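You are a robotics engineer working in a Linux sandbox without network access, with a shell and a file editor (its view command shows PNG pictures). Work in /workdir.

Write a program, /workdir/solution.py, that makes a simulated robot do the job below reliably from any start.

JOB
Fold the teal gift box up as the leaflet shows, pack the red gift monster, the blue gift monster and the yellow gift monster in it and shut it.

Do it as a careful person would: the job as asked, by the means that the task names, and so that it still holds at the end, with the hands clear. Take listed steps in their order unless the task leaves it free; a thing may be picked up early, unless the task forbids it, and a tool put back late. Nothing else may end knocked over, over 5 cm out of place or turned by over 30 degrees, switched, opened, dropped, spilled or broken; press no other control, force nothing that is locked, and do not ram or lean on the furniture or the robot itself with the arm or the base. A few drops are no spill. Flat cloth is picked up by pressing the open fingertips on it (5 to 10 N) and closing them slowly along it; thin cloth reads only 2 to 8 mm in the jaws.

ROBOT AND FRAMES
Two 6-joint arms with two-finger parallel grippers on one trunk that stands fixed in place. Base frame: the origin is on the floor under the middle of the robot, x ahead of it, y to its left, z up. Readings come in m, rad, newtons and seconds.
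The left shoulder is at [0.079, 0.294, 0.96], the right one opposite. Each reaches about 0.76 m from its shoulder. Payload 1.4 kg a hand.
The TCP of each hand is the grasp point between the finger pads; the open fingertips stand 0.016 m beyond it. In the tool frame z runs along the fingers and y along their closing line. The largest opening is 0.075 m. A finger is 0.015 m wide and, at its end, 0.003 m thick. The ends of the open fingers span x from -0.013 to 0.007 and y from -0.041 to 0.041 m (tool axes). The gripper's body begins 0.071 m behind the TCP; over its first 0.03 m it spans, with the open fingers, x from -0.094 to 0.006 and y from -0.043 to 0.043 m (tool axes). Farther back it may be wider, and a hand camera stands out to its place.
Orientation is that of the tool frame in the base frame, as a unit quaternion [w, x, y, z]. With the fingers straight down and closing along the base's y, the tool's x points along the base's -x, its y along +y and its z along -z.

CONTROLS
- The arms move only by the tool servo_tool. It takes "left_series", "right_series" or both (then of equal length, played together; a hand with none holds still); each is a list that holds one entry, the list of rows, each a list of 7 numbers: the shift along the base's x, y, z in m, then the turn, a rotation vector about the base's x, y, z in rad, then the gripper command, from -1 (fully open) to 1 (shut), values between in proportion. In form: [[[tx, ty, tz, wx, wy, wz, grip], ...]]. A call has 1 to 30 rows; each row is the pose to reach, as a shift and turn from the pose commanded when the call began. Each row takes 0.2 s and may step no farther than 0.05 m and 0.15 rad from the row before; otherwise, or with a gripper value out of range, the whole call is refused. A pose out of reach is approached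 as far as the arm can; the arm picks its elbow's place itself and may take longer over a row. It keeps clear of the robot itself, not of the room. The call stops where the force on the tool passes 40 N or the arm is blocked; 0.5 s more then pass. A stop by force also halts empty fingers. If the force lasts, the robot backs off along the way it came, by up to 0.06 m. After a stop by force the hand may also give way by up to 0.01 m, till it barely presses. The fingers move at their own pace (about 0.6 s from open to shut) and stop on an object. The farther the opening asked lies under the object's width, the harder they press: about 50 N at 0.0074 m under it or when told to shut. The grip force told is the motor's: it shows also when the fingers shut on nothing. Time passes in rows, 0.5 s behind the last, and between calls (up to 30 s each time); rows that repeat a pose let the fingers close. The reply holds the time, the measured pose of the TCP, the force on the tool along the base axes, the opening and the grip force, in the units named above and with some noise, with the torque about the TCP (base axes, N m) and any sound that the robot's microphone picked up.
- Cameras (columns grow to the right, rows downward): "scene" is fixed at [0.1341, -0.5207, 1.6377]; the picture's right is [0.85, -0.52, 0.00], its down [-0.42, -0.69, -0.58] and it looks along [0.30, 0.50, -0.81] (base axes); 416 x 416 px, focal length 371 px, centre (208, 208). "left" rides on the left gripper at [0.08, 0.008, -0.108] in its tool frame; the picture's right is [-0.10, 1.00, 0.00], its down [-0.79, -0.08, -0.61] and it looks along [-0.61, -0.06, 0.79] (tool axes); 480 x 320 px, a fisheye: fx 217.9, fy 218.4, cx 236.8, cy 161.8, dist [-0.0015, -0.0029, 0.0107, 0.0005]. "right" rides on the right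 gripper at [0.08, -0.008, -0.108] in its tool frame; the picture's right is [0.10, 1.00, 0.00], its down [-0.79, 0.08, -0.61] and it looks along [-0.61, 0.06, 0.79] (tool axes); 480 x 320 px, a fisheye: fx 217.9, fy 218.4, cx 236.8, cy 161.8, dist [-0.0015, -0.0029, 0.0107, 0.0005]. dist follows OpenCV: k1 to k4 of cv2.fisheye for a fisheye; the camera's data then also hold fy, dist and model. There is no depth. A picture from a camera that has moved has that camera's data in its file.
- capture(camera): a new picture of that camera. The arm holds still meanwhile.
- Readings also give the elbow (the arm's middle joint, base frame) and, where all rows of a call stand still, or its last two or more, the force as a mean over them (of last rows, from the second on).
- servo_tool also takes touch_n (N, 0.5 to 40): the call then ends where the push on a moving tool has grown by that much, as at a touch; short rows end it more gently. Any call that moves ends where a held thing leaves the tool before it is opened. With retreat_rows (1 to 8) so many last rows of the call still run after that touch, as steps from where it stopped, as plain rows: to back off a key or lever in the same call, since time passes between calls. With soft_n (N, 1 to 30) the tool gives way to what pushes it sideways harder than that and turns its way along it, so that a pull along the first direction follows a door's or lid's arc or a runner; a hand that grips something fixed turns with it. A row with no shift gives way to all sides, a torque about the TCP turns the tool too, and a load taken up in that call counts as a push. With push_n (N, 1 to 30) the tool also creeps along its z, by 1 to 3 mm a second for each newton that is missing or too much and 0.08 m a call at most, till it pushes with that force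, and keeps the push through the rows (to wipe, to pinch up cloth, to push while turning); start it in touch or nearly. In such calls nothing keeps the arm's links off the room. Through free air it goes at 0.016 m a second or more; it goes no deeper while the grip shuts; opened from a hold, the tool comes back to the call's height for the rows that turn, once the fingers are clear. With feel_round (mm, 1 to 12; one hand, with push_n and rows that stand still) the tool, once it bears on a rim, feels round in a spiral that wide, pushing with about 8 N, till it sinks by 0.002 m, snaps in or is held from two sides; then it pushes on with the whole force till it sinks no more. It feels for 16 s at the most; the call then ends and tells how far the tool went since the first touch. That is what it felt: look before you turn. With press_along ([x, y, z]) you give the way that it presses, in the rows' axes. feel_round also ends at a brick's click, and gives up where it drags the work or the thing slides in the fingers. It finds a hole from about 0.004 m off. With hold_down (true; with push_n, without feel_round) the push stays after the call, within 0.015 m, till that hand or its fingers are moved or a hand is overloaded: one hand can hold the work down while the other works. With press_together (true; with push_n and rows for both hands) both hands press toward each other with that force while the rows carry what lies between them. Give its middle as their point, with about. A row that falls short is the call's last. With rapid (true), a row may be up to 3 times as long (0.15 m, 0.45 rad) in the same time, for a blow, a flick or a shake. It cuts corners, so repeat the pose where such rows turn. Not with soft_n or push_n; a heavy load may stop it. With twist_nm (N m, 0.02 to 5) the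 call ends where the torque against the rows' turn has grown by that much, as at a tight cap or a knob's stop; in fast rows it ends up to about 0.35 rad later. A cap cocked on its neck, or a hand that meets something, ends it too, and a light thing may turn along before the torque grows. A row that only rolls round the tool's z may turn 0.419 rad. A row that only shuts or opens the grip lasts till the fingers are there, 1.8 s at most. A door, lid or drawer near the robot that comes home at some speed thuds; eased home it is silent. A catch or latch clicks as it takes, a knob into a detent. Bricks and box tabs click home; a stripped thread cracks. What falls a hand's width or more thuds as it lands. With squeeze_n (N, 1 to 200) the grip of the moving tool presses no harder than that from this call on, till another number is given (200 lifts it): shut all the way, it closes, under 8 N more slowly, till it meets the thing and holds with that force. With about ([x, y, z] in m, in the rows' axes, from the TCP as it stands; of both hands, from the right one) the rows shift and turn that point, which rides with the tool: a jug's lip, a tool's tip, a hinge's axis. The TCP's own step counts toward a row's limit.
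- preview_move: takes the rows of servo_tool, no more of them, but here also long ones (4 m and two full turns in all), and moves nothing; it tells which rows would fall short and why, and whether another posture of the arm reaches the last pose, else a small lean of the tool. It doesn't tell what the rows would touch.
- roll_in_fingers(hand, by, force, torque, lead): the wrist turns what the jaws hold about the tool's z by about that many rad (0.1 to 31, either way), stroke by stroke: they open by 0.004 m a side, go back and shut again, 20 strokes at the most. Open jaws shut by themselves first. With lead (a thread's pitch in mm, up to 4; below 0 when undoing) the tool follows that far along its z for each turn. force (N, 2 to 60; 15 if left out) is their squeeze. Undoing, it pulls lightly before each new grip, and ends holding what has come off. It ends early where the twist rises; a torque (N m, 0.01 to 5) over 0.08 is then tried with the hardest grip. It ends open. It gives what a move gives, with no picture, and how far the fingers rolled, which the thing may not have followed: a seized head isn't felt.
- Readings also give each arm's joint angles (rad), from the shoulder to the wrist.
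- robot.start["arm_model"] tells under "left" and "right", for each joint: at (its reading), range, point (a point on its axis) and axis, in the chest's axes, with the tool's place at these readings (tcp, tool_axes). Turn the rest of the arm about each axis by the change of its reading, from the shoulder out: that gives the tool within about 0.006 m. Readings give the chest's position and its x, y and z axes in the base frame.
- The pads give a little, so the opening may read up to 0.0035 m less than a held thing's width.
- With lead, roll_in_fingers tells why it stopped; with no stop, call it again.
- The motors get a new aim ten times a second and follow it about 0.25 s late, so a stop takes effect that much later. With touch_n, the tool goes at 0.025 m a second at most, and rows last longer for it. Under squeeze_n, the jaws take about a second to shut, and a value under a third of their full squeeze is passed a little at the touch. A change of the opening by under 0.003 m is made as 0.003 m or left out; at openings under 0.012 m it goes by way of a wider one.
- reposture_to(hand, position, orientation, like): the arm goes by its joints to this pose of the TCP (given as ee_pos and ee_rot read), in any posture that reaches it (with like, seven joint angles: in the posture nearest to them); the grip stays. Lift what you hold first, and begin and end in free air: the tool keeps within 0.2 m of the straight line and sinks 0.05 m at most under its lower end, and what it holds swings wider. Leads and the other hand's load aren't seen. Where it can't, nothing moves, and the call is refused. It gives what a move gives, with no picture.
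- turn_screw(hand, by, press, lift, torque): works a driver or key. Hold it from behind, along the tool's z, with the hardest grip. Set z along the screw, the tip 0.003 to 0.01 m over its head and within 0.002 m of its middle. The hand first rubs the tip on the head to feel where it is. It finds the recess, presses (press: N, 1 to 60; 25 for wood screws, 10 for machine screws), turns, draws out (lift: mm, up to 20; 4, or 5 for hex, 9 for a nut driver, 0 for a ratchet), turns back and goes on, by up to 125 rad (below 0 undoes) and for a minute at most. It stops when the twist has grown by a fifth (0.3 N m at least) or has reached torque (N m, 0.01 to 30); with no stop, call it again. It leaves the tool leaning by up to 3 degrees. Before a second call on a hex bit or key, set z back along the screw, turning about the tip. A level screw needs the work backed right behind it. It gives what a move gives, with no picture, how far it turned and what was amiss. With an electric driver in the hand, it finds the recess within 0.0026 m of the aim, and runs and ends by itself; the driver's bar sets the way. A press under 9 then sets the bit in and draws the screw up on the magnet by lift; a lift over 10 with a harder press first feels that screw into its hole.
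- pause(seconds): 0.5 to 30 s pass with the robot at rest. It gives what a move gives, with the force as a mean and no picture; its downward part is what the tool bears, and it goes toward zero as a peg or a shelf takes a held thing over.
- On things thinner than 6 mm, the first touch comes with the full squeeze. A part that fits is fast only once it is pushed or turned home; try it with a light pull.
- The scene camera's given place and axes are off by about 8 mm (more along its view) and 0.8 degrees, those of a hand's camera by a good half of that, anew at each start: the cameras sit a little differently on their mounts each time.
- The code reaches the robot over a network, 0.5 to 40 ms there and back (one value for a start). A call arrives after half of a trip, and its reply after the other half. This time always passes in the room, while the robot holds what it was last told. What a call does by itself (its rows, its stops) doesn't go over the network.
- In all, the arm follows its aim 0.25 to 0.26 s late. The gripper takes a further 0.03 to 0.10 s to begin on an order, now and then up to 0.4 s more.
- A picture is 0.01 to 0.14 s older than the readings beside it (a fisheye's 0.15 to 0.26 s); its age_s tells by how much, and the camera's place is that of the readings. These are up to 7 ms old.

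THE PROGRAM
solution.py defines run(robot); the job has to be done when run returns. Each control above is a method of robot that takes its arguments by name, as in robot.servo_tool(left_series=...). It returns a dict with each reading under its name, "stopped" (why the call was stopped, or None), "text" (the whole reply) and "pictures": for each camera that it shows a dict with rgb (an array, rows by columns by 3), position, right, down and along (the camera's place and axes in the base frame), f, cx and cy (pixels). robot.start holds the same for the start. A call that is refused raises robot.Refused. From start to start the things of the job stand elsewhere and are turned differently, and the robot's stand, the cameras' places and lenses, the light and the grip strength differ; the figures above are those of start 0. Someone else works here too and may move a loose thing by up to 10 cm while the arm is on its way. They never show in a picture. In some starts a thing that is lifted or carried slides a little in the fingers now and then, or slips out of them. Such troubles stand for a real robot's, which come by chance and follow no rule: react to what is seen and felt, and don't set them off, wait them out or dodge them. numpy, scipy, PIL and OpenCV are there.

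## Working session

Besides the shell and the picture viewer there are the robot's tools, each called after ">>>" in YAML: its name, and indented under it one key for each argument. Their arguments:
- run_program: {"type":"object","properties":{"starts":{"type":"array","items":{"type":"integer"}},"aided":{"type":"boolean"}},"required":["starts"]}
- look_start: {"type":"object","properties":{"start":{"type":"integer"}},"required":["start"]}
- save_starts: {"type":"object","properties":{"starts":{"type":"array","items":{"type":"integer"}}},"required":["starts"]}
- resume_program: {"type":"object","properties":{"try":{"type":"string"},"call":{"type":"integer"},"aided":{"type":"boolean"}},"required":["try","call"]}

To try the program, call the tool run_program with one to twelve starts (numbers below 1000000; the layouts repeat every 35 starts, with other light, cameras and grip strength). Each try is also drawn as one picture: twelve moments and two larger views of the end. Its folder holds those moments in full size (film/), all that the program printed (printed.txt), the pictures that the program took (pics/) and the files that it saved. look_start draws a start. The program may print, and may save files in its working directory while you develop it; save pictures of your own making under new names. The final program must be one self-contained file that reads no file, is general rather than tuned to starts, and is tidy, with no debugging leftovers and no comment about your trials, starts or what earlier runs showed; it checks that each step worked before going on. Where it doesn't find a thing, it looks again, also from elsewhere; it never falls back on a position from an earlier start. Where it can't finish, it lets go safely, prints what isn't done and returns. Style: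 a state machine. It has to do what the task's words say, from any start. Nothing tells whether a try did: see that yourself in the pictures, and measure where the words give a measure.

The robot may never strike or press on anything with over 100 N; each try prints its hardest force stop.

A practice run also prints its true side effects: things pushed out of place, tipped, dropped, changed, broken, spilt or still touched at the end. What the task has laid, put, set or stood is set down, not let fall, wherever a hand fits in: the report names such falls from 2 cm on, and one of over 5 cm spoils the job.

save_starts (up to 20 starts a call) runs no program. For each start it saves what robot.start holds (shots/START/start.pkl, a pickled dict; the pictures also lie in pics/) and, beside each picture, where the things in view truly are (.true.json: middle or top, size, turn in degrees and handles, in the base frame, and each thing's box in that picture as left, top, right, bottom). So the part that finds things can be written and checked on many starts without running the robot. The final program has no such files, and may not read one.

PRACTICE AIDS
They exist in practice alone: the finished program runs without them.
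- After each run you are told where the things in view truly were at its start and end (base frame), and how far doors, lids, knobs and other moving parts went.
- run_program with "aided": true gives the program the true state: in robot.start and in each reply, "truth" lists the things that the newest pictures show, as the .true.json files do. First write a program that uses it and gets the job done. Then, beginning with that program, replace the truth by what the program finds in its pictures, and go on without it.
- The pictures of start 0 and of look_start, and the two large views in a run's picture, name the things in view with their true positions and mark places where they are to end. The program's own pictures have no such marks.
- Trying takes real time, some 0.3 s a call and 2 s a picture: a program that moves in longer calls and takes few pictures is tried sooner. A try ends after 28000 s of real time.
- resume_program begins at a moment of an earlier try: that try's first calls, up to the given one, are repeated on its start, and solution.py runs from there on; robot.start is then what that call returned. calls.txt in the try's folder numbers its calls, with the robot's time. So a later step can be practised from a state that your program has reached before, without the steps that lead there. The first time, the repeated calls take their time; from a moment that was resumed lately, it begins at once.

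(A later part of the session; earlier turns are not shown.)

```bash
cd /workdir; cat src/g_job.py
```

```text
# ---------------------------------------------------------------- the job
STOP = ()
NEXT = None


def rest(most):
    """The angle to which a crease springs back from the most that it was bent."""
    return max(0.0, 0.61 * most - 10)


def crease(B, name, s):
    """A frame on the crease of a panel that hangs on the flat part of the box, with the panel toward s times x."""
    _, (x, y), out, _ = PANELS[name]
    return B.sub(rot(z=np.degrees(np.arctan2(s * out[1], s * out[0]))), (x, y + 12 * ("wing" in name), MID))


def swung(s, angle, r, off=0):
    """In a crease's frame, the place r from the crease and off behind the panel."""
    return s * (r * cos(angle) + off * sin(angle)), 0, r * sin(angle) - off * cos(angle)


# Where the box usually stands for each step.
FOR_SIDES, FOR_FRONT, FOR_WINGS, FOR_LID = np.array([(412.0, 125, -83), (412, 125, -83), (340, 120, -90), (400, 50, 0)])
STAGES = {step: place for place, steps in ((FOR_SIDES, "raise_sides press_side fold_ear"), (FOR_FRONT, "tip_forward front_wall seat"),
                                           (FOR_WINGS, "raise_wing press_wing"), (FOR_LID, "back_wall lid_flap pack shut")) for step in steps.split()}
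WHY = []


class Job(Seer):
    FIRST = "survey",

    def __init__(self, robot):
        super().__init__(robot)
        self.table, self.stage, self.goal, self.lean = None, None, None, 0
        self.latched, self.packed = False, ()

    def hands(self, name):
        """This hand and the other."""
        return self.arms[::1 if name == "left" else -1]

    def step(self, state, *about):
        return getattr(self, state)(*about) or ("inspect",)

    def rep(self, tag, *arms, **k):
        self.robot and rep(self, tag, *arms, **k)

    def note(self, *a):
        note(self, *a)

    def back_off(self):
        """Lets go and draws both hands back along their fingers, then up."""
        for arm in self.arms:
            arm.anchor()
        for back, up in (0, 0), (40, 15), (20, 90):
            paths = {}
            for arm in self.arms:
                tool = arm.pose(arm.goal)
                way = Way(WORLD, tool((0, 0, 16 - back)) + (0, 0, up), tool.R, max(arm.gap, 50 * (arm.opening > 1)), slack=30, stay=2 * (not up))
                if tool.p[2] < TABLE + 190 and arm.can([way]):
                    paths[arm] = way
            if paths:
                self.move(paths)

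    def todo(self):
        """The first step that is not done."""
        angles, hands = self.box.angles, ("left", "right")
        steps = [(("raise_sides",), min(angles["left side"], angles["right side"]) < 25)]
        steps += [(("press_side", hand), angles[hand + " side"] < 76) for hand in hands]
        steps += [(("fold_ear", hand, end), angles[f"{hand} {end} ear"] < 75) for hand in hands for end in ("front", "back")]
        steps += [(("tip_forward",), angles["front wall"] < 14), (("front_wall",), angles["front wall"] < 80), (("seat",), True)]
        if self.latched:
            steps = [((step, hand), angles[hand + " lid wing"] < enough) for hand in hands for step, enough in (("raise_wing", 25), ("press_wing", 85))]
        steps += [(("back_wall",), angles["back wall"] < 22), (("lid_flap",), angles["lid flap"] < 40)]
        steps += [(("pack",), len(self.packed) < 3), (("shut",), angles["lid"] < 80), (("done",), True)]
        return next(step for step, open_yet in steps if open_yet)

    def rehearse(self, step):
        """A twin that has been through this step, with the hands as upright as their reach allows; or None."""
        for lean in 0, 0.5, 1:
            twin = self.twin()
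            twin.lean = lean
            try:
                twin.step(*step)
                twin.box = twin.hoped
                twin.to_lookout(self.LOOKOUTS[0])
                return twin if self.table.bears(self.box, "front wall" if step[0] == "tip_forward" else "base") else None
            except Halt as e:
                WHY.append((step, str(e)))

    def workable(self, place):
        """Whether the steps of this stage can be done with the box at that place."""
        twin, stage = self.twin(), STAGES[self.todo()[0]]
        twin.box = twin.hoped = self.box.moved(place)
        while twin and STAGES.get(twin.todo()[0]) is stage and twin.todo()[0] != "pack":
            twin = twin.rehearse(twin.todo())
        return bool(twin)

    def best_place(self):
        """The workable place with room round it that is nearest to the usual one for this stage."""
        shifts = np.array(list(product(range(-60, 91, 15), range(-40, 161, 15), range(-20, 41, 10))))
        places = STAGES[self.todo()[0]] + shifts
        costs = norm(shifts * (1, 0.7, 1.5)) + self.table.crowding(self.box, places)
        for place in places[costs.argsort()[:400]]:
            if all(self.workable(place + off) for off in ((6, 6, 0), (-6, -6, 0))):
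                return place
        raise Halt("there is no room to go on")

    def inspect(self):
        """Looks at the box and chooses the next step."""
        self.look()
        step = self.todo()
        if step[0] in ("pack", "done"):
            return step
        if STAGES[step[0]] is not self.stage:
            self.stage, self.goal = STAGES[step[0]], self.best_place()
        off = self.box.place - self.goal
        twin = (self.packed or norm(off[:2]) < 35 and abs(wrap(off[2])) < 12) and self.rehearse(step)
        if not twin:
            return "slide",
        self.lean = twin.lean
        return ("study",) if self.sightings else step

    # ------------------------------------------------------------ getting to know the table

    def survey(self):
        L, R = self.arms
        if not self.sightings:
            self.sight_blank([eye.picture(self.robot.start) for eye in self.eyes])
        for left, right in (((5, 10, -70, 240, 0), (-10, 10, 70, 240, 0)), ((30, 5, 0, 210), (-35, 10, 0, 210)),
                            ((10, 40, 55, 190), (-30, 35, -55, 200)), ((40, 25, -40, 170), (-45, 5, 20, 200))):
            middle = np.clip(self.box.frame((0, 60, 0)), (380, 80, 0), (500, 250, TABLE))
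            aside = np.interp(right[0], (-30, -10), (middle[1] - 110, -130))
            self.move({L: self.gaze(L, middle + (0, 50, 0), *left), R: self.gaze(R, np.r_[middle[0], aside, TABLE], *right)}, hold=2)
            self.sight_blank(self.capture(L, R, scene=True))
        if len(self.sightings) < 3:
            return "survey",
        calibrate(self.eyes, self.sightings)
        self.box = self.hoped = self.sightings[-1][0]
        self.table = Table([picture for _, pictures in self.sightings for picture in pictures], self.box)
        L.table = R.table = self.table
        print("table", vars(self.table))
        if self.table.tray is None:
            return "survey",

    def study(self):
        """Calibrates the hands on the flat blank, in postures like those of the work."""
        L, R = self.arms
        for left, right in (((50, 15, 0, 130), (-50, 15, 0, 130)), ((15, 0, -85, 150), (-15, 5, 70, 150)), ((10, -10, 10, 130), (-15, 0, -20, 130)),
                            ((15, 35, 60, 150), (-25, 35, -50, 150)), ((60, 30, -15, 150), (-60, 25, 15, 150))):
            self.move({arm: self.gaze(arm, self.box.frame((110 * arm.side, 20, 0)), *view) for arm, view in ((L, left), (R, right))}, hold=2)
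            self.sight_blank(self.capture(L, R))
        calibrate(self.eyes, self.sightings)
        self.note("calibrated", self.sightings[-1][0], [])
        self.box = self.hoped = self.sightings[-1][0]
        self.sightings = []

    def park(self):
        """Where the right hand is out of the left one's way."""
        return Way(WORLD, (370, -230, 930), aim(-10, 10, yaw=-90), step=46)

    def slide(self):
        """The left hand presses on the box with its open fingertips and slides it toward its goal."""
        L, box = self.left, self.box
        places = self.table.route(box, self.goal)
        spots = [(0, 20), (-25, 0), (25, 0), (0, -20)]
        if max(box.angles["left side"], box.angles["right side"]) < 10:
            spots += [(0, 110), (-70, 0), (70, 0), (0, 200), (0, -110)]

        def ways(places, spot, roll):
            frames = [on_table(*place) for place in places]
            along = unit(np.gradient([F((*spot, 0)) for F in frames], axis=0))
            return [Way(WORLD, F((*spot, CARD)), aim(0, 0, roll + place[2] - places[len(places) // 2, 2], -90), OPEN,
                        push=4 * (0 < k < len(places) - 1) * along[k] - (0, 0, 10), point=(-20 * (len(spots) < 5), 0, 16), step=25, slack=4)
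                    for k, (F, place) in enumerate(zip(frames, places))]

        def above(way, high, **k):
            return Way(WORLD, way.at + (0, 0, high), way.R, OPEN, point=way.point, **k)
        choices = (ways(places[:max(2, int(len(places) * share))], spot, roll) for share in (1, 0.6, 0.3) for roll in (0, -30, 30, -60, 60) for spot in spots)
        path = next((path for path in choices if min(way.at[0] for way in path) > self.table.edge + 45 and L.can([above(path[0], 70)] + path)), None)
        if path is None:
            raise Halt("the box cannot be slid")
        self.move({self.right: self.park()})
        self.ready({L: above(path[0], 70)})
        self.expect(place=places[len(path) - 1])
        self.move({L: [above(path[0], 20, step=25), above(path[0], 0, step=6)]})
        self.rep("touch", L)
        path[0].rows = 2
        self.move({L: path[:1]})
        self.rep("down", L)
        self.move({L: path[1:] + [above(path[-1], 0, rows=2), above(path[-1], 80)]})

    # ------------------------------------------------------------ sides and ears

    def raise_sides(self):
        L, R = self.arms
        B, holder, slant = self.box.frame, aim(-30, 12), {L: 15, R: 25 + 15 * self.lean}
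        B = self.ready({L: Way(B, (-152, 0, 30), aim(5), OPEN, 1), R: Way(B, (120, 0, 30), holder, 0)})
        self.expect({"left side": 46, "right side": 46})
        self.move({R: [Way(B, (120, 0, 3), holder, step=6), Way(B, (120, 0, 3), holder, push=(0, 0, -18), rows=3)],
                   L: [Way(B, (-150, 0, 0), aim(5), None, 1, (0, 0, -1), step=6), Way(B, (-150, 0, 0), aim(5), None, 1, (0, 0, -1), rows=2),
                       Way(B, (-138, 0, 0), aim(5), None, 1, (7, 0, -2), rows=4)]})
        self.rep("push", L, R)
        c = B.local(L.pose()((0, OPEN / 2, 16))) + (0, 0, 16)
        self.move({L: [Way(B, c, aim(5), None, 1, (7, 0, 0), rows=7), Way(B, c, aim(5, 35), None, 1, (7, 0, 0), turn=4),
                       Way(B, c, aim(32, 35), None, 1, (4.3, 0, 0), turn=5), Way(B, c, aim(49, 35), None, 1, (3, 0, 0), turn=5),
                       Way(B, c + (10, 0, -3), aim(57, 29), None, 1, (1, 0, 0), turn=5), Way(B, c + (22, 0, -5), aim(64, 15), None, 1, turn=5)]})
        self.rep("in", L)
        self.move({L: Way(L.pose(L.goal), (0, 0, 16), EYE, 0, rows=4)}, hold=2)
        self.rep("grip", L)
        self.gripped(L)
        self.move({R: [Way(B, (120, 0, 10), holder, rows=3), Way(B, (190, 0, 100), aim(-45, 15), 45)]})

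        def on_side(B, s, angle, r=17, pitch=15, **k):
            return Way(B, (s * (89 + r * cos(angle)), 0, MID + r * sin(angle)), aim(-s * (90 - angle), pitch), **k)
        self.move({L: [Way(B, (-106, 0, 50), aim(64, 15), step=15), Way(B, (-106, 0, 105), aim(80, 15), step=15)],
                   R: Way(B, (160, 0, 58), aim(-64, slant[R]), 50, -1)}, laden=True)
        self.move({R: Way(B, (108, 0, 33), aim(-64, slant[R]), 50, -1, step=15)})
        self.rep("under", L, R)
        up = B.sub(at=(0, 0, 45))
        self.move({L: on_side(up, -1, 18, step=10), R: on_side(up, 1, 26, 22, slant[R], finger=-1, step=5)})
        self.rep("level", L, R)
        self.move({L: on_side(up, -1, 26, rows=4), R: on_side(up, 1, 26, 22, slant[R], gap=0, finger=-1, rows=4)}, hold=2)
        self.rep("grip", L, R)
        self.move({a: [on_side(B.sub(at=(0, 0, 45 * min(1, 1.6 * (1 - k)))), a.side, 26 + 70 * k, 20 + 3 * a.side, slant[a])
                       for k in np.linspace(0.1, 1, 10)] for a in self.arms})
        self.rep("both", L, R)
        self.move({a: [on_side(B, a.side, x, 20 + 3 * a.side, slant[a]) for x in np.linspace(89, 55, 5)]
                   + [on_side(B, a.side, 52, 20 + 3 * a.side, slant[a], gap=30, rows=2), on_side(B, a.side, 52, 75, slant[a])] for a in self.arms})

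    @staticmethod
    def gripped(arm):
        if arm.opening < 1:
            raise Halt(f"the {arm.name} hand has missed the card")

    def hover(self, at, R):
        return Way(self.box.frame, (*at, CARD + 65), R, 0)

    def hold(self, at, R, force=12):
        B, at = self.box.frame, np.array([*at, CARD])
        return [Way(B, at + (0, 0, 22), R, step=25), Way(B, at, R, step=6), Way(B, at, R, push=(0, 0, -force), rows=3)]

    @staticmethod
    def let_go(arm):
        f = arm.pose(arm.goal)
        return [Way(WORLD, f((0, 0, 16)), f.R, rows=2), Way(WORLD, f((0, 0, 16)) + (0, 0, 75), f.R)]

    def press_side(self, hand):
        arm, other = self.hands(hand)
        s, name, r, top = arm.side, hand + " side", 37, 160
        start, spot = self.box.angles[name], ((-s * 25, 0), aim(s * 35, 15 + 20 * self.lean * (s < 0)))

        def at(angle, r=r, off=0, force=0, **k):
            B, push = self.box.frame, force * np.array([-s * sin(angle), 0, cos(angle)]) - (0, 0, force / 4)
            return Way(B, B.local(self.box.panel(name, angle)((s * (89 + r), 0, -off))), aim(-s * 48, 15 + 15 * self.lean * (s > 0)), 30, -s, push, **k)
        B = self.ready({other: self.hover(*spot), arm: at(start, 80, 10)})
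        self.expect({name: 86, hand + " front ear": -35, hand + " back ear": -35})
        self.move({other: self.hold(*spot), arm: at(start, r, 8, step=15)})
        self.rep("ready", arm, other)
        self.move({arm: [at(a, force=min(5 + (a - 60) / 40, 0.15 * (a - start))) for a in np.linspace(start, 135, 10)]})
        self.rep("135", arm)
        force = 7
        for _ in range(5):
            self.move({arm: at(top, force=force, rows=2)})
            x, _, z = B.local(arm.pose()((0, -s * arm.opening / 2, 16)))
            angle = np.degrees(np.arctan2(z - MID - 2.5, s * x - 89)) % 360
            self.rep(f"top {angle:.0f}", arm)
            if angle > top - 2:
                break
            force += min(4, 0.8 + 0.2 * (top - angle))
        self.move({arm: [at(a, force=max(0, a - 90) / 12) for a in np.linspace(145, 82, 7)] + [at(78, 80, 10)], other: []})
        self.move({other: self.let_go(other)})

    def fold_ear(self, hand, which):
        arm, other = self.hands(hand)
        s, end, side, ear = arm.side, -1 if which == "front" else 1, hand + " side", f"{hand} {which} ear"
        tilt, pitch = {(-1, -1): (10, 8), (-1, 1): (15, 8 + 8 * self.lean), (1, -1): (12 + 14 * self.lean, 8), (1, 1): (22 + 6 * self.lean, 33 + 10 * self.lean)}[s, end]
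        start, flank, spot = self.box.angles[side], -26 if end < 0 else 7, ((-s * 25, 0), aim(s * 35, 15 + 20 * self.lean * (s < 0)))

        def at(angle, lean, gap, off=0, high=0, force=0, near=0, **k):
< truncated lines 282-289 >
...  return next((way for way in ways if not meets_trunk(way.tool(), 8)), ways[-1])
        out = 14 - 58 * sin(min(0, self.box.angles[ear]))
        B = self.ready({other: self.hover(*spot), arm: at(0, start, 30, out, 50, near=18)})
        self.expect({ear: 92})
        self.move({other: self.hold(*spot), arm: at(0, start, 30, out, near=18, step=20, stay=1)})
        self.rep("beside", arm)
        lean = 75 if end < 0 else 83
        self.move({arm: [at(0, start, 30, 20, force=0.4, near=11, step=12), at(0, 89, 30, force=0.9, near=5, step=12), at(15, 89, 30, force=1.3),
                         at(30, 87, 35, force=1.4), at(45, 85, 42, force=1.4), at(60, lean + 4, 56, force=1.4)]})
        self.rep("begun", arm)
        self.move({arm: [at(a, lean, 70, force=1 + a / 140) for a in (75, 90, 105, 120, 135)]})
        self.rep("swept", arm)
        shut = at(175, 88 - tilt, 2, rows=2)
        self.move({arm: [at(150, lean, 26, force=2.2), at(163, 88 - tilt, 15, force=2.4), shut]}, hold=2)
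        self.rep("pinched", arm)

        def outside(x, gap, high=0, **k):
            return Way(B, (s * x, B.local(shut.at)[1], 48 + high), B.R.T @ shut.R, gap, -s, point=(flank, 0, -4), **k)
        self.move({arm: [outside(93, 20), outside(91, OPEN, rows=4, stay=1), outside(100, OPEN, 10), outside(105, OPEN, 50)]})
        self.move({other: self.let_go(other)})

    # ------------------------------------------------------------ front wall

    def take_wall(self, arm, grip):
        """Grips a standing wall from above; gives the box's frame."""
        B = self.ready({arm: grip(self.box.frame, 65, gap=36)})
        self.move({arm: [grip(B, step=15), grip(B, gap=0, stay=2)]})
        self.rep("taken", arm)
        self.gripped(arm)
        return B

    def tip_forward(self):
        """Tips the box over its front crease, so that the front wall stays up a little."""
        L = self.left

        def grip(F, high=0, angle=0, **k):
            way = Way(F.turned(rot(x=angle), np.array([0, -74, 0])), (-55, 71, 22 + high), aim(0, 0, -90), **k)
            way.push = np.array([0, 0, -min(3.0, angle / 5)])
            return way
        B = self.take_wall(L, grip)
        self.expect({"front wall": 20})
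        self.move({L: [grip(B, 0, a, turn=5) for a in np.linspace(0, 54, 11)[1:]]}, laden=True)
        self.rep("tipped", L)
        self.move({L: [grip(B, 0, a) for a in np.linspace(54, 0, 8)[1:]] + [grip(B, gap=36, stay=2), grip(B, 70)]})

    def front_wall(self):
        L, R = self.arms
        start, spot = self.box.angles["front wall"], ((25, 35), aim(-38, 15 + 12 * self.lean, 40))

        def inner(wall, top, fold, y):
            return self.box.frame.local(self.box.bent({"front wall": wall, "wall top": top, "inner wall": fold}).panel("inner wall")((-10, y, 0)))

        def lift(wall, force, gap=OPEN, off=(0, 0, 0), step=12, **k):
            at = inner(wall, 2 * force, 2 * force, -176) + (0, 0, -np.interp(wall, (20, 30), (14, 20))) + off
            return Way(self.box.frame, at, aim(15, 0, -90), gap, -1, (0, force, 0), step=step, **k)

        def over(wall, top, fold, gap, push=(0, 0), off=(0, 0, 0), step=10, **k):
            total = wall + top + fold
            edge = inner(wall, top, fold, -176) + (0, -5, -11)
            face = inner(wall, top, fold, -166) + (0, np.interp(total, (150, 210), (-2.5, 0)), 0)
            at = edge + (face - edge) * np.clip((total - 85) / 30, 0, 1) + off
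            return Way(self.box.frame, at, aim(15, 0, -90), gap, 1, (0, *push), step=step, **k)
        B = self.ready({R: self.hover(*spot), L: lift(start, 0, off=(0, -7, 80), step=40)})
        self.expect({"front wall": 90, "wall top": 80, "inner wall": 100})
        self.move({R: self.hold(*spot), L: lift(start, 0, off=(0, -7, 0), step=15)})
        self.rep("ready", L, R)
        self.move({L: [lift(start, 0.5, off=(0, 2, 0), stay=1), lift(30, 1), lift(40, 1.1), lift(50, 1.3), lift(60, 1.5), lift(72, 1.7, 60),
                       lift(85, 2, 45), lift(90, 3, 45, stay=1)]})
        self.rep("first", L)
        self.move({L: [lift(70, 1.2, 40), lift(55, 0.5, 40), lift(42, 0, 40, (0, -10, 0)), lift(42, 0, 40, (0, -10, 40), stay=1),
                       over(40, 0, 0, 0, off=(0, -10, 30), stay=1), over(40, 0, 0, 0, off=(0, -10, -3), step=15)]})
        self.rep("second", L)
        self.move({L: [over(41, 0, 0, 0, (0.6, 0), (0, 2, -3), stay=1), over(50, 2, 1, 0, (0.9, 0), (0, 1, -2)), over(60, 3, 2, 0, (1.2, 0)),
                       over(76, 4, 4, 15, (1.7, 0)), over(90, 8, 7, 40, (3.2, -1))]})
        self.rep("upright", L)
        self.move({L: [over(91, 18, 13, 55, (5, -3)), over(91, 36, 12, 70, (4, -3.6)), over(91, 55, 11, 75, (2.8, -4))]})
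        self.rep("up", L)
        self.move({L: [over(90, 75, 10, 75, (1.5, -4.5)), over(89, 88, 14, 75, (0.5, -6.3))]})
        self.rep("level", L)
        self.move({L: [over(85, 90, 32, 75, (-0.8, -7.2)), over(78, 90, 52, 65, (-1.5, -6.3))]})
        self.rep("over", L)
        self.move({L: [over(82, 90, 62, 40, (-1, -5), rows=2), over(88, 90, 75, 22, (0, -3), rows=2)]})
        self.rep("down", L)

        def pinch(gap, down=0, z=14, **k):
            return Way(B, (-10, -70.5, z), aim(15, 0, -90), gap, push=(0, 0, -down), **k)
        for gap, down in (12, 3), (4, 6), (7.5, 10), (11, 10), (15, 5):
            self.move({L: pinch(gap, down, rows=2)}, hold=2)
            self.rep(f"pinched {gap} {down}", L)
        self.move({L: [pinch(40, stay=2), pinch(40, z=80)]})
        self.move({R: self.let_go(R)})

    def seat(self):
        """Presses the top of the front wall down, till its tabs click."""
        L = self.left

        def at(z, down=0, **k):
            return Way(self.box.frame, (-20, -69.5, z), aim(15, 5), 0, push=(0, 0, -down), **k)
        self.ready({L: at(100)})
        self.expect({"front wall": 90, "wall top": 82, "inner wall": 97})
        self.move({L: at(65, stay=1)})
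        for down in 5, 10, 16:
            self.move({L: at(54, down, step=6, rows=2)}, hold=1)
            self.rep(f"press {down}", L)
            if self.clicks > 1:
                break
        self.move({L: [at(54, rows=3), at(100)]})
        self.latched = self.clicks > 0 or not self.robot

    # ------------------------------------------------------------ wings, back wall and flap

    def raise_wing(self, hand):
        """The other hand tips the box, so that this one can take the wing by its edge and bend it up."""
        arm, other = self.hands(hand)
        s, name, tip, first, top = arm.side, hand + " lid wing", 14, 30, 92
        slant, B = 23 + 9 * s + 14 * self.lean, self.box.frame

        def grip(F, high=0, **k):
            return Way(F, (-s * 89.5, 15, 26 + high), aim(0, (10 + 20 * self.lean) * (s < 0)), **k)

        def tipped(angle):
            return B.turned(rot(x=angle), np.array([0, -74, 0]))

        def edge(tip, angle, r=22, **k):
            return Way(crease(tipped(tip), name, s), swung(s, angle, r), aim(-s * (90 - angle), slant), **k)

        def under(out, low, **k):
            return Way(crease(tipped(tip), name, s), (s * out, 0, -low), aim(-s * (90 - first), slant), OPEN, -s, **k)
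        self.move({arm: edge(tip, 55, 150, gap=60)})
        B = self.take_wall(other, grip)
        self.expect({name: rest(top)})
        self.move({other: grip(tipped(tip), step=10, stay=1)}, laden=True)
        self.rep("tipped", other)
        self.move({arm: [under(75, 26, stay=1), under(22, 32, step=15, stay=1), edge(tip, first, gap=0, finger=-s, rows=5, stay=2)]})
        self.rep("edge", arm)
        self.gripped(arm)
        path = [(tip * max(0, 1 - (a - first) / 48), a) for a in np.linspace(first, top, 8)[1:]]
        self.move({arm: [edge(*p, turn=12) for p in path], other: [grip(tipped(p[0])) for p in path]})
        self.rep("up", arm, other)
        free = 71
        self.move({arm: [edge(0, a) for a in np.linspace(top, free + 5, 4)[1:]] + [edge(0, free, gap=60, rows=3, stay=1), edge(0, free, 80)]})
        self.move({other: [grip(B, gap=36, stay=2), grip(B, 60)]})

    def press_wing(self, hand):
        arm, other = self.hands(hand)
        s, name, r = arm.side, hand + " lid wing", 33
        start, spot = self.box.angles[name], ((-s * 25, 195), aim(s * (26 - 4 * s + 12 * self.lean * (s < 0)), 12 - 4 * s + 16 * self.lean))

        def at(angle, r=r, off=0, force=0, **k):
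            push = force * np.array([-s * sin(angle), 0, cos(angle)]) - (0, 0, force / 4)
            return Way(crease(self.box.frame, name, s), swung(s, angle, r, off), aim(-s * np.interp(angle, (60, 120), (48, 38)), 15 + 5 * s + 15 * self.lean), 30, -s, push, **k)
        self.ready({other: self.hover(*spot), arm: at(start, 80, 10)})
        self.expect({name: 94})
        self.move({other: self.hold(*spot, 8), arm: at(start, r + 5, 6, step=15)})
        self.rep("ready", arm)
        self.move({arm: [at(a, force=min(4.5 + (a - 60) / 50, 0.14 * (a - start))) for a in np.linspace(start, 135, 10)]})
        self.rep("135", arm)
        self.move({arm: [at(150, force=6.5), at(165, force=7.5), at(174, force=11, rows=3)]}, hold=1)
        self.rep("top", arm)
        self.move({arm: [at(a, force=max(0, a - 100) / 14) for a in np.linspace(165, 90, 7)] + [at(80, 90, 10)]})
        self.move({other: self.let_go(other)})

    def back_wall(self):
        """The left hand rolls the box over onto its back wall."""
        L, R = self.arms

        def grip(F, high=0, angle=0, **k):
            way = Way(F.turned(rot(x=-angle), np.array([0, 74, 0])), (0, -70, 24 + high), aim(0, 38, 0, -90), **k)
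            way.push = np.array([0, 0, -min(2.5, angle / 10)])
            return way
        self.move({R: self.park()})
        B = self.take_wall(L, grip)
        self.expect({"back wall": 30})
        self.move({L: [grip(B, 0, a) for a in np.linspace(0, 90, 15)[1:]]}, hold=1, laden=True)
        self.rep("rolled", L)
        self.move({L: [grip(B, 0, a) for a in np.linspace(90, 0, 13)[1:]] + [grip(B, gap=40, stay=2), grip(B, 110)]})

    def lid_flap(self):
        L, wall, top = self.left, self.box.angles["back wall"], 120

        def edge(lid, angle, r=22, along=-10, **k):
            hinge = crease(self.box.frame.turned(rot(x=lid), np.array([0, 74, MID])), "lid flap", -1)
            return Way(hinge, np.add(swung(-1, angle, r), (0, along, 0)), aim(90 - angle, 35), turn=12, **k)
        B = self.ready({L: [Way(self.box.frame, (-120, 150, 220), aim(30, 35, 0, -90), OPEN), edge(wall, 10, 30, -120)]})
        self.expect({"lid flap": rest(top)})
        self.move({L: edge(wall, 8, step=20, stay=1)})
        self.rep("around", L)
        self.move({L: edge(wall, 5, gap=0, rows=4, stay=2)})
        self.rep("edge", L)
        self.gripped(L)
        self.move({L: [edge(wall + (25 - wall) * k, 5 + (top - 5) * k) for k in np.linspace(0, 1, 15)[1:]]}, hold=1)
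        self.rep("flap in", L)
        free = rest(top) + 11
        self.move({L: [edge(25 + (wall - 25) * k, top + (free - top) * k) for k in np.linspace(0, 1, 6)[1:]]
                   + [edge(wall, free, gap=60, rows=3, stay=1), edge(wall, free, 70, -30), Way(B, (-100, 240, 210), aim(50, 35, 0, -90))]})

    # ------------------------------------------------------------ packing and shutting

    def pack(self):
        L, R = self.arms
        self.robot.capture(camera="scene")
        return "done",

    def on_lid(self, wall, lid, d=122, off=0, force=0, drag=0, **k):
        """The left fingertips on the outside of the lid, d from its crease."""
        B, F = self.box.frame, self.box.bent({"back wall": wall, "lid": lid}).panel("lid")
        R = aim(np.interp(wall + lid, (40, 90, 160), (82, 60, 35)), np.interp(wall + lid, (40, 120), (38, 20)), 0, -90)
        return Way(B, B.local(F((0, 123 + d, -off))), R, 0, push=B.R.T @ F.R @ (0, -drag, force), **k)

    def astride(self, lid, d, gap, force, ahead=0, **k):
        """The left hand's front fingertip on the lid, d from its crease, and the other behind the back wall."""
        B, F = self.box.frame, self.box.bent({"back wall": 90, "lid": lid}).panel("lid")
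        tilt = np.interp(lid, (0, 35, 50, 60, 70, 80, 90), (60, 43, 43, 42, 38, 33, 25))
        R = aim(tilt, np.interp(lid, (0, 30), (27, 20)), 0, -90)
        return Way(B, B.local(F((0, 123 + d, 0))), R, gap, -1, B.R.T @ F.R @ (0, 0, force) - (0, ahead, 0), **k)

    def shut(self):
        L, R = self.arms
        start = self.box.angles["back wall"]

        def weigh(back=0, high=0, force=0, **k):
            return Way(self.box.frame, (82, -20 - back, 51 + high), aim(-66, 5, 0, -90), 0, push=(0, 0, -force), **k)

        def behind(high):
            first = self.on_lid(start, 0, 118, 20)
            return Way(WORLD, first.at + self.box.frame.R @ (-30, 36, high), first.R, 0)
        B = self.ready({L: behind(110), R: weigh(0, 60)})
        self.expect({"back wall": 88, "lid": 95, "lid flap": 85})
        self.move({L: [behind(0), behind(0), behind(0), self.on_lid(start, 0, 118, 20, step=20)], R: [weigh(0, 20, stay=1), weigh(step=8), weigh(force=11, rows=3)]})
        self.rep("ready", L, R)
        self.move({L: [self.on_lid(a, 0, d, force=f, drag=0.8 * f) for a, d, f in (
            (start, 118, 0), (38, 114, 0.2), (46, 108, 0.4), (54, 100, 0.6), (62, 90, 0.9), (70, 80, 1.2), (77, 70, 1.5), (84, 62, 1.8), (90, 56, 2.2))]})
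        self.rep("upright", L, R)
        self.move({L: [self.astride(a, 54, 2 * a, 3.5) for a in range(5, 36, 5)]})
        self.rep("leaning", L, R)
        self.move({L: [self.astride(a, 54, 70, 3.2) for a in (42, 47)]})
        self.rep("low", L, R)
        self.move({R: [weigh(rows=3), weigh(15, 6, step=10), weigh(100, 15)]})
        self.rep("free", L, R)

        def steer(y, z, tilt, force=0, **k):
            return Way(B, (5, y, z), aim(tilt, 15, 0, -90), 0, push=(0, force, 0), **k)

        def press(lid, force, ahead=0, **k):
            return self.astride(lid, 54, 70, force, ahead, **k)
        self.move({R: steer(-125, 80, -10, stay=1), L: press(60, 3, rows=3)})
        self.rep("before", L, R)
        self.move({R: [steer(-100, 80, -8, step=12), steer(-90, 76, -8, 0.5), steer(-83, 70, -10, 1.5), steer(-76, 65, -14, 2.6),
                       steer(-69, 61, -20, 3.7), steer(-62, 59, -27, 4.5)],
                   L: [press(60, 3, rows=4), press(61, 3, 1.5, rows=2), press(63, 3.6, 3, rows=2)]})
        self.rep("bent", L, R)
        self.move({R: steer(-62, 59, -27, 4.5, rows=3), L: press(71, 8, 3, rows=3)})
        self.rep("near", L, R)
        self.move({R: steer(-63, 59, -33, 4.5, rows=3), L: press(78, 11, 3, rows=3)})
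        self.rep("in", L, R)
        self.move({R: steer(-110, 70, -33, rows=4), L: press(80, 8, 0, rows=4)})
        self.rep("off", L, R)
        self.move({L: press(90, 10, rows=3)}, hold=1)
        self.rep("pressed", L)
        self.move({L: [press(90, 0, rows=3), Way(B, (0, 80, 150), aim(25, 20, 0, -90), OPEN)]})
```

```bash
cd /workdir; cat src/d_sight.py src/e_eyes.py
```

```text
# ---------------------------------------------------------------- seeing the box

def disc(radius):
    return cv2.getStructuringElement(cv2.MORPH_ELLIPSE, (2 * radius + 1,) * 2)


def at_pixels(image, uv):
    """The image's values at these pixels; zero outside."""
    u, v = np.moveaxis(np.rint(uv).astype(int), -1, 0)
    inside = (u >= 0) & (v >= 0) & (u < image.shape[1]) & (v < image.shape[0])
    return image[v * inside, u * inside] * inside


class Picture:
    """A picture with its lens and camera frame, sorted into teal card, bare table and the rest."""

    def __init__(self, data):
        self.given = self.camera = Frame(expr(logr(np.array([data["right"], data["down"], data["along"]]).T)), np.array(data["position"]) * 1000)
        self.focal, self.centre = np.array([data["f"], data.get("fy", data["f"])]), np.array([data["cx"], data["cy"]]) - 0.5
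        self.lens = np.r_[data["dist"][::-1], 1] if "dist" in data else None
        self.rgb = cv2.GaussianBlur(np.float32(data["rgb"]), (0, 0), 0.7)
        r, g, b = np.moveaxis(self.rgb, -1, 0)
        teal = (g - r > 6 + 0.13 * g) & (b - g < 0.55 * (g - r)) & (b - r > 0.4 * (g - r))
        self.teal = cv2.morphologyEx(np.uint8(teal), cv2.MORPH_OPEN, disc(1))
        self.wood = np.uint8((r - b > 8 + 0.16 * r) & (b > 0.25 * r) & (g > 0.58 * r) | (r > 240) & (r - b > 10))
        self.evidence = np.int8(self.teal) - np.int8(self.wood)
        self.find_outline((g + b) / 2 - r)

    def bare(self):
        """The table's pixels, without those of white things in warm light."""
        r, _, b = np.moveaxis(self.rgb, -1, 0)
        warmth = (r - b) / (r + 1)
        usual = np.median(np.r_[warmth[(self.wood > 0) & (r < 245)], 0.3])
        return (self.wood > 0) & np.where(r < 245, warmth > 0.7 * usual, r - b > 30)

    def pixels(self, local):
        """Where points given in the camera's frame are in the picture."""
        across, depth = local[..., :2], local[..., 2]
        if self.lens is None:
            return self.centre + self.focal * across / depth.clip(1e-3)[..., None]
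        off = norm(across) + 1e-9
        angle = np.arctan2(off, depth).clip(0, 1.5)
        return self.centre + self.focal * across * (angle * np.polyval(self.lens, angle ** 2) / off)[..., None]

    def rays(self, uv):
        across = (uv - self.centre) / self.focal
        off = norm(across) + 1e-9
        angle = np.arctan(off) if self.lens is None else off
        for _ in range(0 if self.lens is None else 6):
            angle = off / np.polyval(self.lens, angle ** 2)
        return np.concatenate([across * (np.sin(angle) / off)[..., None], np.cos(angle)[..., None]], -1)

    def project(self, points):
        return self.pixels(self.camera.local(points))

    def on_level(self, uv, z):
        rays = self.rays(uv) @ self.camera.R.T
        return self.camera.p + rays * ((z - self.camera.p[2]) / rays[..., 2].clip(None, -1e-3))[..., None]

    def find_outline(self, tealness):
        """The rays along the border between card and table, with their outward normals."""
        solid = cv2.morphologyEx(self.teal, cv2.MORPH_CLOSE, disc(2))
        uv = np.argwhere(solid > cv2.erode(solid, disc(1)))[::2, ::-1].astype(float)
        smooth = cv2.GaussianBlur(tealness, (0, 0), 1.2)
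        out = -unit(np.stack([at_pixels(slope, uv) for slope in np.gradient(smooth)[::-1]], -1))
        keep = (at_pixels(self.wood, uv + 4 * out) & at_pixels(self.teal, uv - 2 * out)) > 0
        uv, out = uv[keep], out[keep]
        steps = np.arange(-2.5, 3.1, 0.5)
        profile = map_coordinates(tealness, (uv[:, None] + steps[:, None] * out[:, None]).T[::-1], order=1, mode="nearest").T
        fall = -np.diff(profile)
        fall = (fall - 0.4 * fall.max(1, keepdims=True)).clip(0) + 1e-6
        uv = uv + out * (fall @ (steps[1:] - 0.25) / fall.sum(1))[:, None]
        self.outline = self.rays(uv)
        self.outward = unit(self.rays(uv + out) - self.outline)

    def wedge_point(self, near):
        """The ray to the top of a wedge that shows about there against a plain ground, in a list; else an empty list."""
        u, v = corner = np.rint(self.pixels(near)).astype(int) - 9
        window = cv2.resize(self.rgb[v:v + 19, u:u + 19], None, fx=4, fy=4)
        ground, wedge = np.median(window[:8], (0, 1)), np.median(window[-8:, 28:48], (0, 1))
        share = (window - ground) @ (wedge - ground) / (norm(wedge - ground) ** 2 + 1)
        if norm(wedge - ground) < 50 or np.abs(share[:12]).max() > 0.3 or np.abs(share[:40, [0, -1]]).max() > 0.3:
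            return []
        uv = np.argwhere(share > 0.5)[:, ::-1]
        top = uv[:, 1].min()
        return [self.rays(corner + (np.array([uv[uv[:, 1] < top + 8, 0].mean(), top]) - 1.5) / 4)]

    def drawn(self, local):
        """The mask of a box whose rim points are given in the camera's frame."""
        mask, uv = np.zeros_like(self.teal), np.int32(self.pixels(local).clip(-2000, 2000) * 8)
        for i in range(len(PANELS)):
            cv2.fillPoly(mask, [uv[RIM_PANEL == i]], 1, shift=3)
        return mask

    def agreement(self, rim, camera=None):
        """The number of teal pixels that a box with this rim covers, less the table pixels that it covers."""
        return int((self.evidence * self.drawn((camera or self.camera).local(rim))).sum())

    def misfit(self, rim, camera):
        """The areas, in square millimetres, where the picture bears this box out and where it contradicts it."""
        mask = self.drawn(camera.local(rim))
        _, blobs = cv2.connectedComponents(self.teal)
        card = np.isin(blobs, blobs[(mask & self.teal) > 0])
        wrong = (card > cv2.dilate(mask, disc(2))).sum() + (cv2.erode(mask, disc(2)) & self.wood).sum()
        return np.array([(mask & self.teal).sum(), wrong]) * (norm(camera.p - rim.mean(0)) / self.focal[0]) ** 2

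    def matches(self, camera, rim, along, normal, scale):
        """Pairs of a rim point on the box's silhouette and an outline ray. Gives the rim points' numbers, by how many
        pixels they stand out, how that grows as they shift, and weights."""
        local, f = camera.local(rim), self.focal[0]
        far, along, normal = norm(local), along @ camera.R, normal @ camera.R
        out = unit(np.cross(local, along))
        out *= np.sign(dot(out, np.cross(along, normal)))[:, None]
        uv = self.pixels(local + out * np.maximum(5, 2.5 * far / f)[:, None])
        free = np.flatnonzero((at_pixels(1 - self.drawn(local), uv) > 0) & (local[:, 2] > 0.2 * far))
        if len(free) < 5 or len(self.outline) < 5:
            return np.zeros(0, int), np.zeros(0), np.zeros((0, 3)), np.zeros(0)
        ray, stiff = local / far[:, None], 6 + 2 * scale
        model, seen = np.c_[f * ray[free], stiff * out[free]], np.c_[f * self.outline, stiff * self.outward]
        i, j = free[cKDTree(model).query(seen)[1]], np.arange(len(seen))
        if scale > 2:
            shown = at_pixels(self.evidence, uv[free]) != 0
            i, j = np.r_[i, free[shown]], np.r_[j, cKDTree(seen).query(model[shown])[1]]
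        apart = f * (ray[i] - self.outline[j])
        beyond = dot(apart, out[i]) + MID * np.abs(dot(out[i], normal[i])) * f / far[i]
        aside = (norm(apart - dot(apart, out[i])[:, None] * out[i]) - 3 * f / far[i]).clip(0)
        weight = (dot(out[i], self.outward[j]) > 0.75) / (1 + (beyond ** 2 + aside ** 2) / (2 * scale) ** 2) ** 2
        return i, beyond, out[i] * (f / far[i])[:, None], weight


def fit_box(box, pictures, slack, shake, scales=(10, 7, 5, 3.5, 2.5, 1.7, 1.2, 0.9, 0.7, 0.7)):
    """Moves and bends the box till its silhouette lies on the pictures' outlines. `slack` is how far its place and
    angles, and `shake` how far the cameras (mm, degrees) may be off. Gives the box, and for each picture the camera's
    frame and how firmly the outline sets that."""
    n = 3 + len(CREASES)
    prior = 1 / np.r_[slack, np.tile(np.repeat([shake[0], np.radians(shake[1])], 3), len(pictures))] ** 2
    first, x = np.r_[box.place, [box.angles[name] for name in CREASES]], np.zeros(len(prior))
    for scale in scales:
        rim, axes, (pivots, hinges) = box.rim(), box.rim_axes(), box.hinges()
        H, pull, firmness = np.diag(prior), prior * x, []
        for k, picture in enumerate(pictures):
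            own = slice(n + 6 * k, n + 6 * k + 6)
            camera = picture.camera.nudged(x[own])
            i, beyond, slope, weight = picture.matches(camera, rim, *axes, scale)
            J, world = np.zeros((len(i), len(x))), slope @ camera.R.T
            J[:, :2], J[:, 2] = world[:, :2], np.radians(np.cross(rim[i] - box.frame.p, world)[:, 2])
            J[:, 3:n] = np.radians(dot(np.cross(rim[i, None] - pivots, world[:, None]), hinges)) * MOVED_BY[RIM_PANEL[i]]
            J[:, own] = -np.c_[slope, np.cross(camera.local(rim[i]), slope)]
            weighted = J.T * weight / (1.5 + scale) ** 2
            H, pull = H + weighted @ J, pull + weighted @ beyond
            firmness.append(weighted[own] @ J[:, own])
        x -= np.linalg.solve(H, pull)
        box = Box(*(first + x[:n])[:3], dict(zip(CREASES, (first + x[:n])[3:])))
    box.doubt = dict(zip(["x", "y", "yaw"] + CREASES, np.sqrt(np.diag(np.linalg.inv(H)))))
    return box, [picture.camera.nudged(twist) for picture, twist in zip(pictures, x[n:].reshape(-1, 6))], firmness


def search_box(box, pictures, reach, turn):
    """A few unlike places, within `reach` and `turn` of the box's own, where much of it falls on teal and little on bare table."""
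    points = box.frame.local(box.rim())
    middles = np.array([points[RIM_PANEL == i].mean(0) for i in range(len(PANELS))])[RIM_PANEL]
    points = (points + 6 * unit(middles - points))[::9]
    steps = np.arange(-reach, reach + 1, 12)
    shifts = np.stack(np.meshgrid(steps, steps, [0]), -1).reshape(-1, 3)
    found, best = [], []
    for yaw in box.place[2] + np.arange(-turn, turn + 1, 7.5):
        placed = on_table(*box.place[:2], yaw)(points) + shifts[:, None]
        score = sum(at_pixels(picture.evidence, picture.project(placed)).sum(1) for picture in pictures)
        found.append((score.max(), *(box.place + shifts[score.argmax()])[:2], yaw))
    for _, *place in sorted(found, reverse=True):
        if all(abs(wrap(place[2] - other.place[2])) > 25 for other in best):
            best.append(box.moved(place))
    return best[:3]


# ---------------------------------------------------------------- the cameras

BACKLASH = np.array([5, 2, 0.7, 1.5, 1.5, 1.8]) * 1e-3    # radians
WIDE = 20, 14, 10, 10, 7, 5, 3.5, 2.5, 1.7, 1.2, 0.9, 0.7, 0.7    # pixels by which a fit reaches out, round by round
MIDDLE, NARROW = WIDE[3:], WIDE[5:]
TIPS = np.array([(6.8, -39, 14), (6.8, 39, 14)])    # the open fingers' ends as the hand's camera sees them


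class Eye:
    """A camera with its errors: those of the joints that carry it, then that of its seat."""

    def __init__(self, name, arm=None):
        self.name, self.arm, self.error = name, arm, np.zeros(12)
        self.spread = np.repeat([0.025, 4, 0.009] if arm else [1, 8, 0.014], [6, 3, 3])

    def picture(self, reply):
        picture, arm = Picture(reply["pictures"][self.name]), self.arm
        picture.eye = self
        if arm:
            picture.joints = arm.q - BACKLASH * np.clip((arm.sent_q - arm.q) / 0.012, -1, 1)
            picture.given, picture.open = arm.chain.pose(arm.q).inverse() @ picture.given, arm.opening > OPEN - 1
        self.place(picture)
        return picture

    def place(self, picture):
        """Sets where the picture was truly taken from; gives how that changes with the errors."""
        tool, points, axes = self.arm.chain.links(picture.joints + self.error[:6]) if self.arm else (WORLD, *np.zeros((2, 6, 3)))
        picture.camera = camera = (tool @ picture.given).nudged(self.error[6:])
        return np.c_[np.c_[np.cross(axes, camera.p - points) @ camera.R, axes @ camera.R].T, np.eye(6)]

    def fingertips(self, pictures):
        """What the fingertips in its pictures say of the camera's seat: a firmness, and the pull against it."""
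        pictures = [picture for picture in pictures if picture.eye is self and self.arm and picture.open]
        H, pull = np.zeros((6, 6)), np.zeros(6)
        for tip in pictures[0].given.nudged(self.error[6:]).local(TIPS) if pictures else ():
            rays = [ray for picture in pictures for ray in picture.wedge_point(tip)]
            if len(rays) > 1:
                ray = unit(np.median(rays, 0))
                across, J = (EYE - np.outer(ray, ray)) / 0.6 ** 2, np.c_[-EYE, np.cross(EYE, tip)]
                H, pull = H + J.T @ across @ J, pull + J.T @ across @ tip
        return H, pull


def slack_of(shift=0.01, turn=0.01, bend=0.01, loose=()):
    """How far a box's place and creases may be off."""
    return np.r_[shift, shift, turn, [25 if name in loose else bend for name in CREASES]]


def calibrate(eyes, sightings):
    """Finds the cameras' errors from pairs of the flat blank and pictures of it, and puts the blanks right.
    The blank is taken to have stayed from one sighting to the next unless the pictures say otherwise."""
    n, ties = 12 * len(eyes), np.full(len(sightings) - 1, 1e-3)
    noise = np.diag(np.repeat([0.5, 0.002], 3) ** 2)
    x = np.r_[np.ravel([eye.error for eye in eyes]), np.ravel([box.place for box, _ in sightings])]
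    prior = np.r_[np.ravel([eye.spread ** -2 for eye in eyes]), np.zeros(len(x) - n)]
    for shake, scales in ((8, 3), WIDE), ((2, 0.7), NARROW):
        seen, seats = [], [eye.error[6:] for eye in eyes]
        tips = [eye.fingertips([p for _, pictures in sightings for p in pictures if scales is NARROW]) for eye in eyes]
        for k, (box, pictures) in enumerate(sightings):
            _, cameras, firmness = fit_box(box, pictures, slack_of(), shake, scales)
            seen += [(k, picture, box.frame.inverse() @ camera, np.linalg.solve(np.eye(6) + firm @ noise, firm))
                     for picture, camera, firm in zip(pictures, cameras, firmness)]
        for turn in range(15):
            H, pull = np.diag(prior + 1e-6), prior * x
            for k, picture, camera, firm in seen:
                own, at = 12 * eyes.index(picture.eye), n + 3 * k
                J, B = np.zeros((6, len(x))), on_table(*x[at:at + 3])
                J[:, own:own + 12], C = picture.eye.place(picture), B @ camera
                J[:3, at:at + 2], J[:, at + 2] = -C.R[:2].T, -np.radians(np.r_[np.cross(EYE[2], C.p - B.p) @ C.R, C.R[2]])
                off = C.twist_to(picture.camera)
                picture.chi = off @ firm @ off
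                weighted = J.T @ firm / (1 + off @ firm @ off / 25 * (turn > 1))
                H, pull = H + weighted @ J, pull + weighted @ off
            for k, (firm, off) in enumerate(tips):
                own = slice(12 * k + 6, 12 * k + 12)
                H[own, own] += firm
                pull[own] += off + firm @ (x[own] - seats[k])
            for k in range(len(ties)):
                J = np.zeros((3, len(x)))
                J[:, n + 3 * k:n + 3 * k + 6] = np.c_[-EYE, EYE]
                moved, scale = J @ x, np.array([1, 1, 9])
                moved[2] = wrap(moved[2])
                ties[k] = 9 / (0.01 + scale @ moved ** 2) if turn > 1 else 1e-3
                H, pull = H + ties[k] * (J.T * scale) @ J, pull + ties[k] * (J.T * scale) @ moved
            x -= np.linalg.solve(H, pull)
            for eye, error in zip(eyes, x[:n].reshape(-1, 12)):
                eye.error = error.copy()
        for sighting, place in zip(sightings, x[n:].reshape(-1, 3)):
            sighting[0] = Box(*place)
            for picture in sighting[1]:
                picture.eye.place(picture)
    for eye in eyes:
        if eye.arm:
            eye.arm.offset = eye.error[:6]


def best_fit(guesses, pictures, slack, shake, scales):
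    """The best of the boxes fitted from these guesses; `right` and `wrong` are the areas that speak for and against it."""
    fits = []
    for guess in guesses:
        box, cameras, _ = fit_box(guess, pictures, slack, shake, scales)
        rim = box.rim()
        box.right, box.wrong = sum(picture.misfit(rim, camera) for picture, camera in zip(pictures, cameras))
        fits.append(box)
    return max(fits, key=lambda box: box.right - 2 * box.wrong)


def scan_creases(box, pictures, names):
    """The box with these creases set, one after the other, to the angles that the pictures bear out best."""
    for name in sorted(names, key=CREASES.index):
        now = box.angles[name]
        box = max((box.bent({name: angle}) for angle in [now, *range(-50 if "ear" in name else 0, 111, 10)]),
                  key=lambda other: sum(picture.agreement(other.rim()) for picture in pictures) - 0.4 * abs(other.angles[name] - now))
    return box


class Seer(Rig):
    """The robot with its cameras, and what it knows of the box."""

    LOOKOUTS = ((26, 6, 0), (-30, 10, 0)), ((15, 30, 40), (-45, 25, -30)), ((45, 15, -30), (-20, 25, 40))

    def __init__(self, robot):
        super().__init__(robot)
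        self.eyes = [Eye("left", self.left), Eye("right", self.right), Eye("scene")]
        self.sightings, self.loose = [], set()
        self.box = self.hoped = Box(430, 150, 0)

    def capture(self, *arms, scene=False):
        return [eye.picture(self.robot.capture(camera=eye.name)) for eye in self.eyes if eye.arm in arms or scene and not eye.arm]

    def gaze(self, arm, target, tilt, pitch, roll=0, far=200, gap=OPEN):
        """A way-point from which this hand's camera looks at the target, more aslant if it must."""
        for more in 0, 10, -10, 20, -20, 30, 40, 50:
            R = aim(tilt, pitch + more, roll * (1 - abs(more) / 60), -90)
            way = Way(WORLD, target - R @ (-20, 0, far - 16), R, gap, slack=20, step=46)
            if arm.can([way]):
                return way
        raise Halt(f"the {arm.name} hand cannot look at {np.round(target)}")

    def sight_blank(self, pictures):
        """Finds the flat blank, with cameras that may not be calibrated yet."""
        how = pictures, slack_of(100, 30), (8, 3), WIDE
        box = best_fit([self.box], *how)
        if box.wrong > 0.015 * box.right or box.right < 4e4:
            box = best_fit([box] + search_box(Box(430, 150, 0), pictures, 228, 180), *how)
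        self.note("sight", box, pictures)
        if box.wrong < 0.04 * box.right and box.right > 4e4:
            self.box = self.hoped = Box(*box.place)
            self.sightings.append([self.box, pictures])

    def expect(self, angles=None, place=None):
        """Notes what the coming step is meant to change."""
        self.hoped = self.box.bent(angles or {}).moved(self.box.place if place is None else place)
        self.loose = set(angles or ())

    def believe(self, box):
        self.box, self.hoped = box, box.bent({name: self.hoped.angles[name] for name in self.loose})

    def to_lookout(self, views):
        rim = self.hoped.rim()
        middle = np.r_[(rim.min(0) + rim.max(0))[:2] / 4 + self.hoped.place[:2] / 2, max(TABLE + 20, rim[:, 2].max() - 70)]
        self.move({arm: self.gaze(arm, middle - (0, 50 * arm.side, 0), *view) for arm, view in zip(self.arms, views)}, hold=1)

    def look(self):
        """Finds the box's place and folds anew, from other lookouts if need be."""
        for views in self.LOOKOUTS:
            self.to_lookout(views)
            pictures = self.capture(*self.arms)
            how = slack_of(10, 4, 2.5, self.loose), (0.8, 0.2), MIDDLE
            box = best_fit([self.hoped, self.box], pictures, *how)
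            if box.wrong > 150:
                box = best_fit([box, scan_creases(box, pictures, self.loose)], pictures, *how)
            if box.wrong > 0.015 * box.right or box.right < 2e4:
                pictures += self.capture(scene=True)
                guesses = [box] + [scan_creases(guess, pictures, self.loose) for guess in search_box(self.hoped, pictures, 156, 90)]
                box = best_fit(guesses, pictures, *how)
                box = best_fit([box, scan_creases(box, pictures, CREASES)], pictures, *how)
            self.note("look", box, pictures)
            if box.wrong < 0.03 * box.right and box.right > 2e4:
                self.loose = set()
                return self.believe(box)
        raise Halt("the box cannot be made out")

    def ready(self, paths):
        """Goes to where the work begins, and makes sure that the box is still as it was; gives its frame."""
        self.move(paths, hold=1)
        if not self.robot:
            return self.box.frame
        pictures = self.capture(*paths)
        box = best_fit([self.box], pictures, slack_of(2, 0.7, 1.5), (0.8, 0.2), NARROW)
        self.note("ready", box, pictures)
        if box.wrong > 0.03 * box.right + 100:
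            raise Halt("the box is not as it was")
        self.believe(box)
        return box.frame
```

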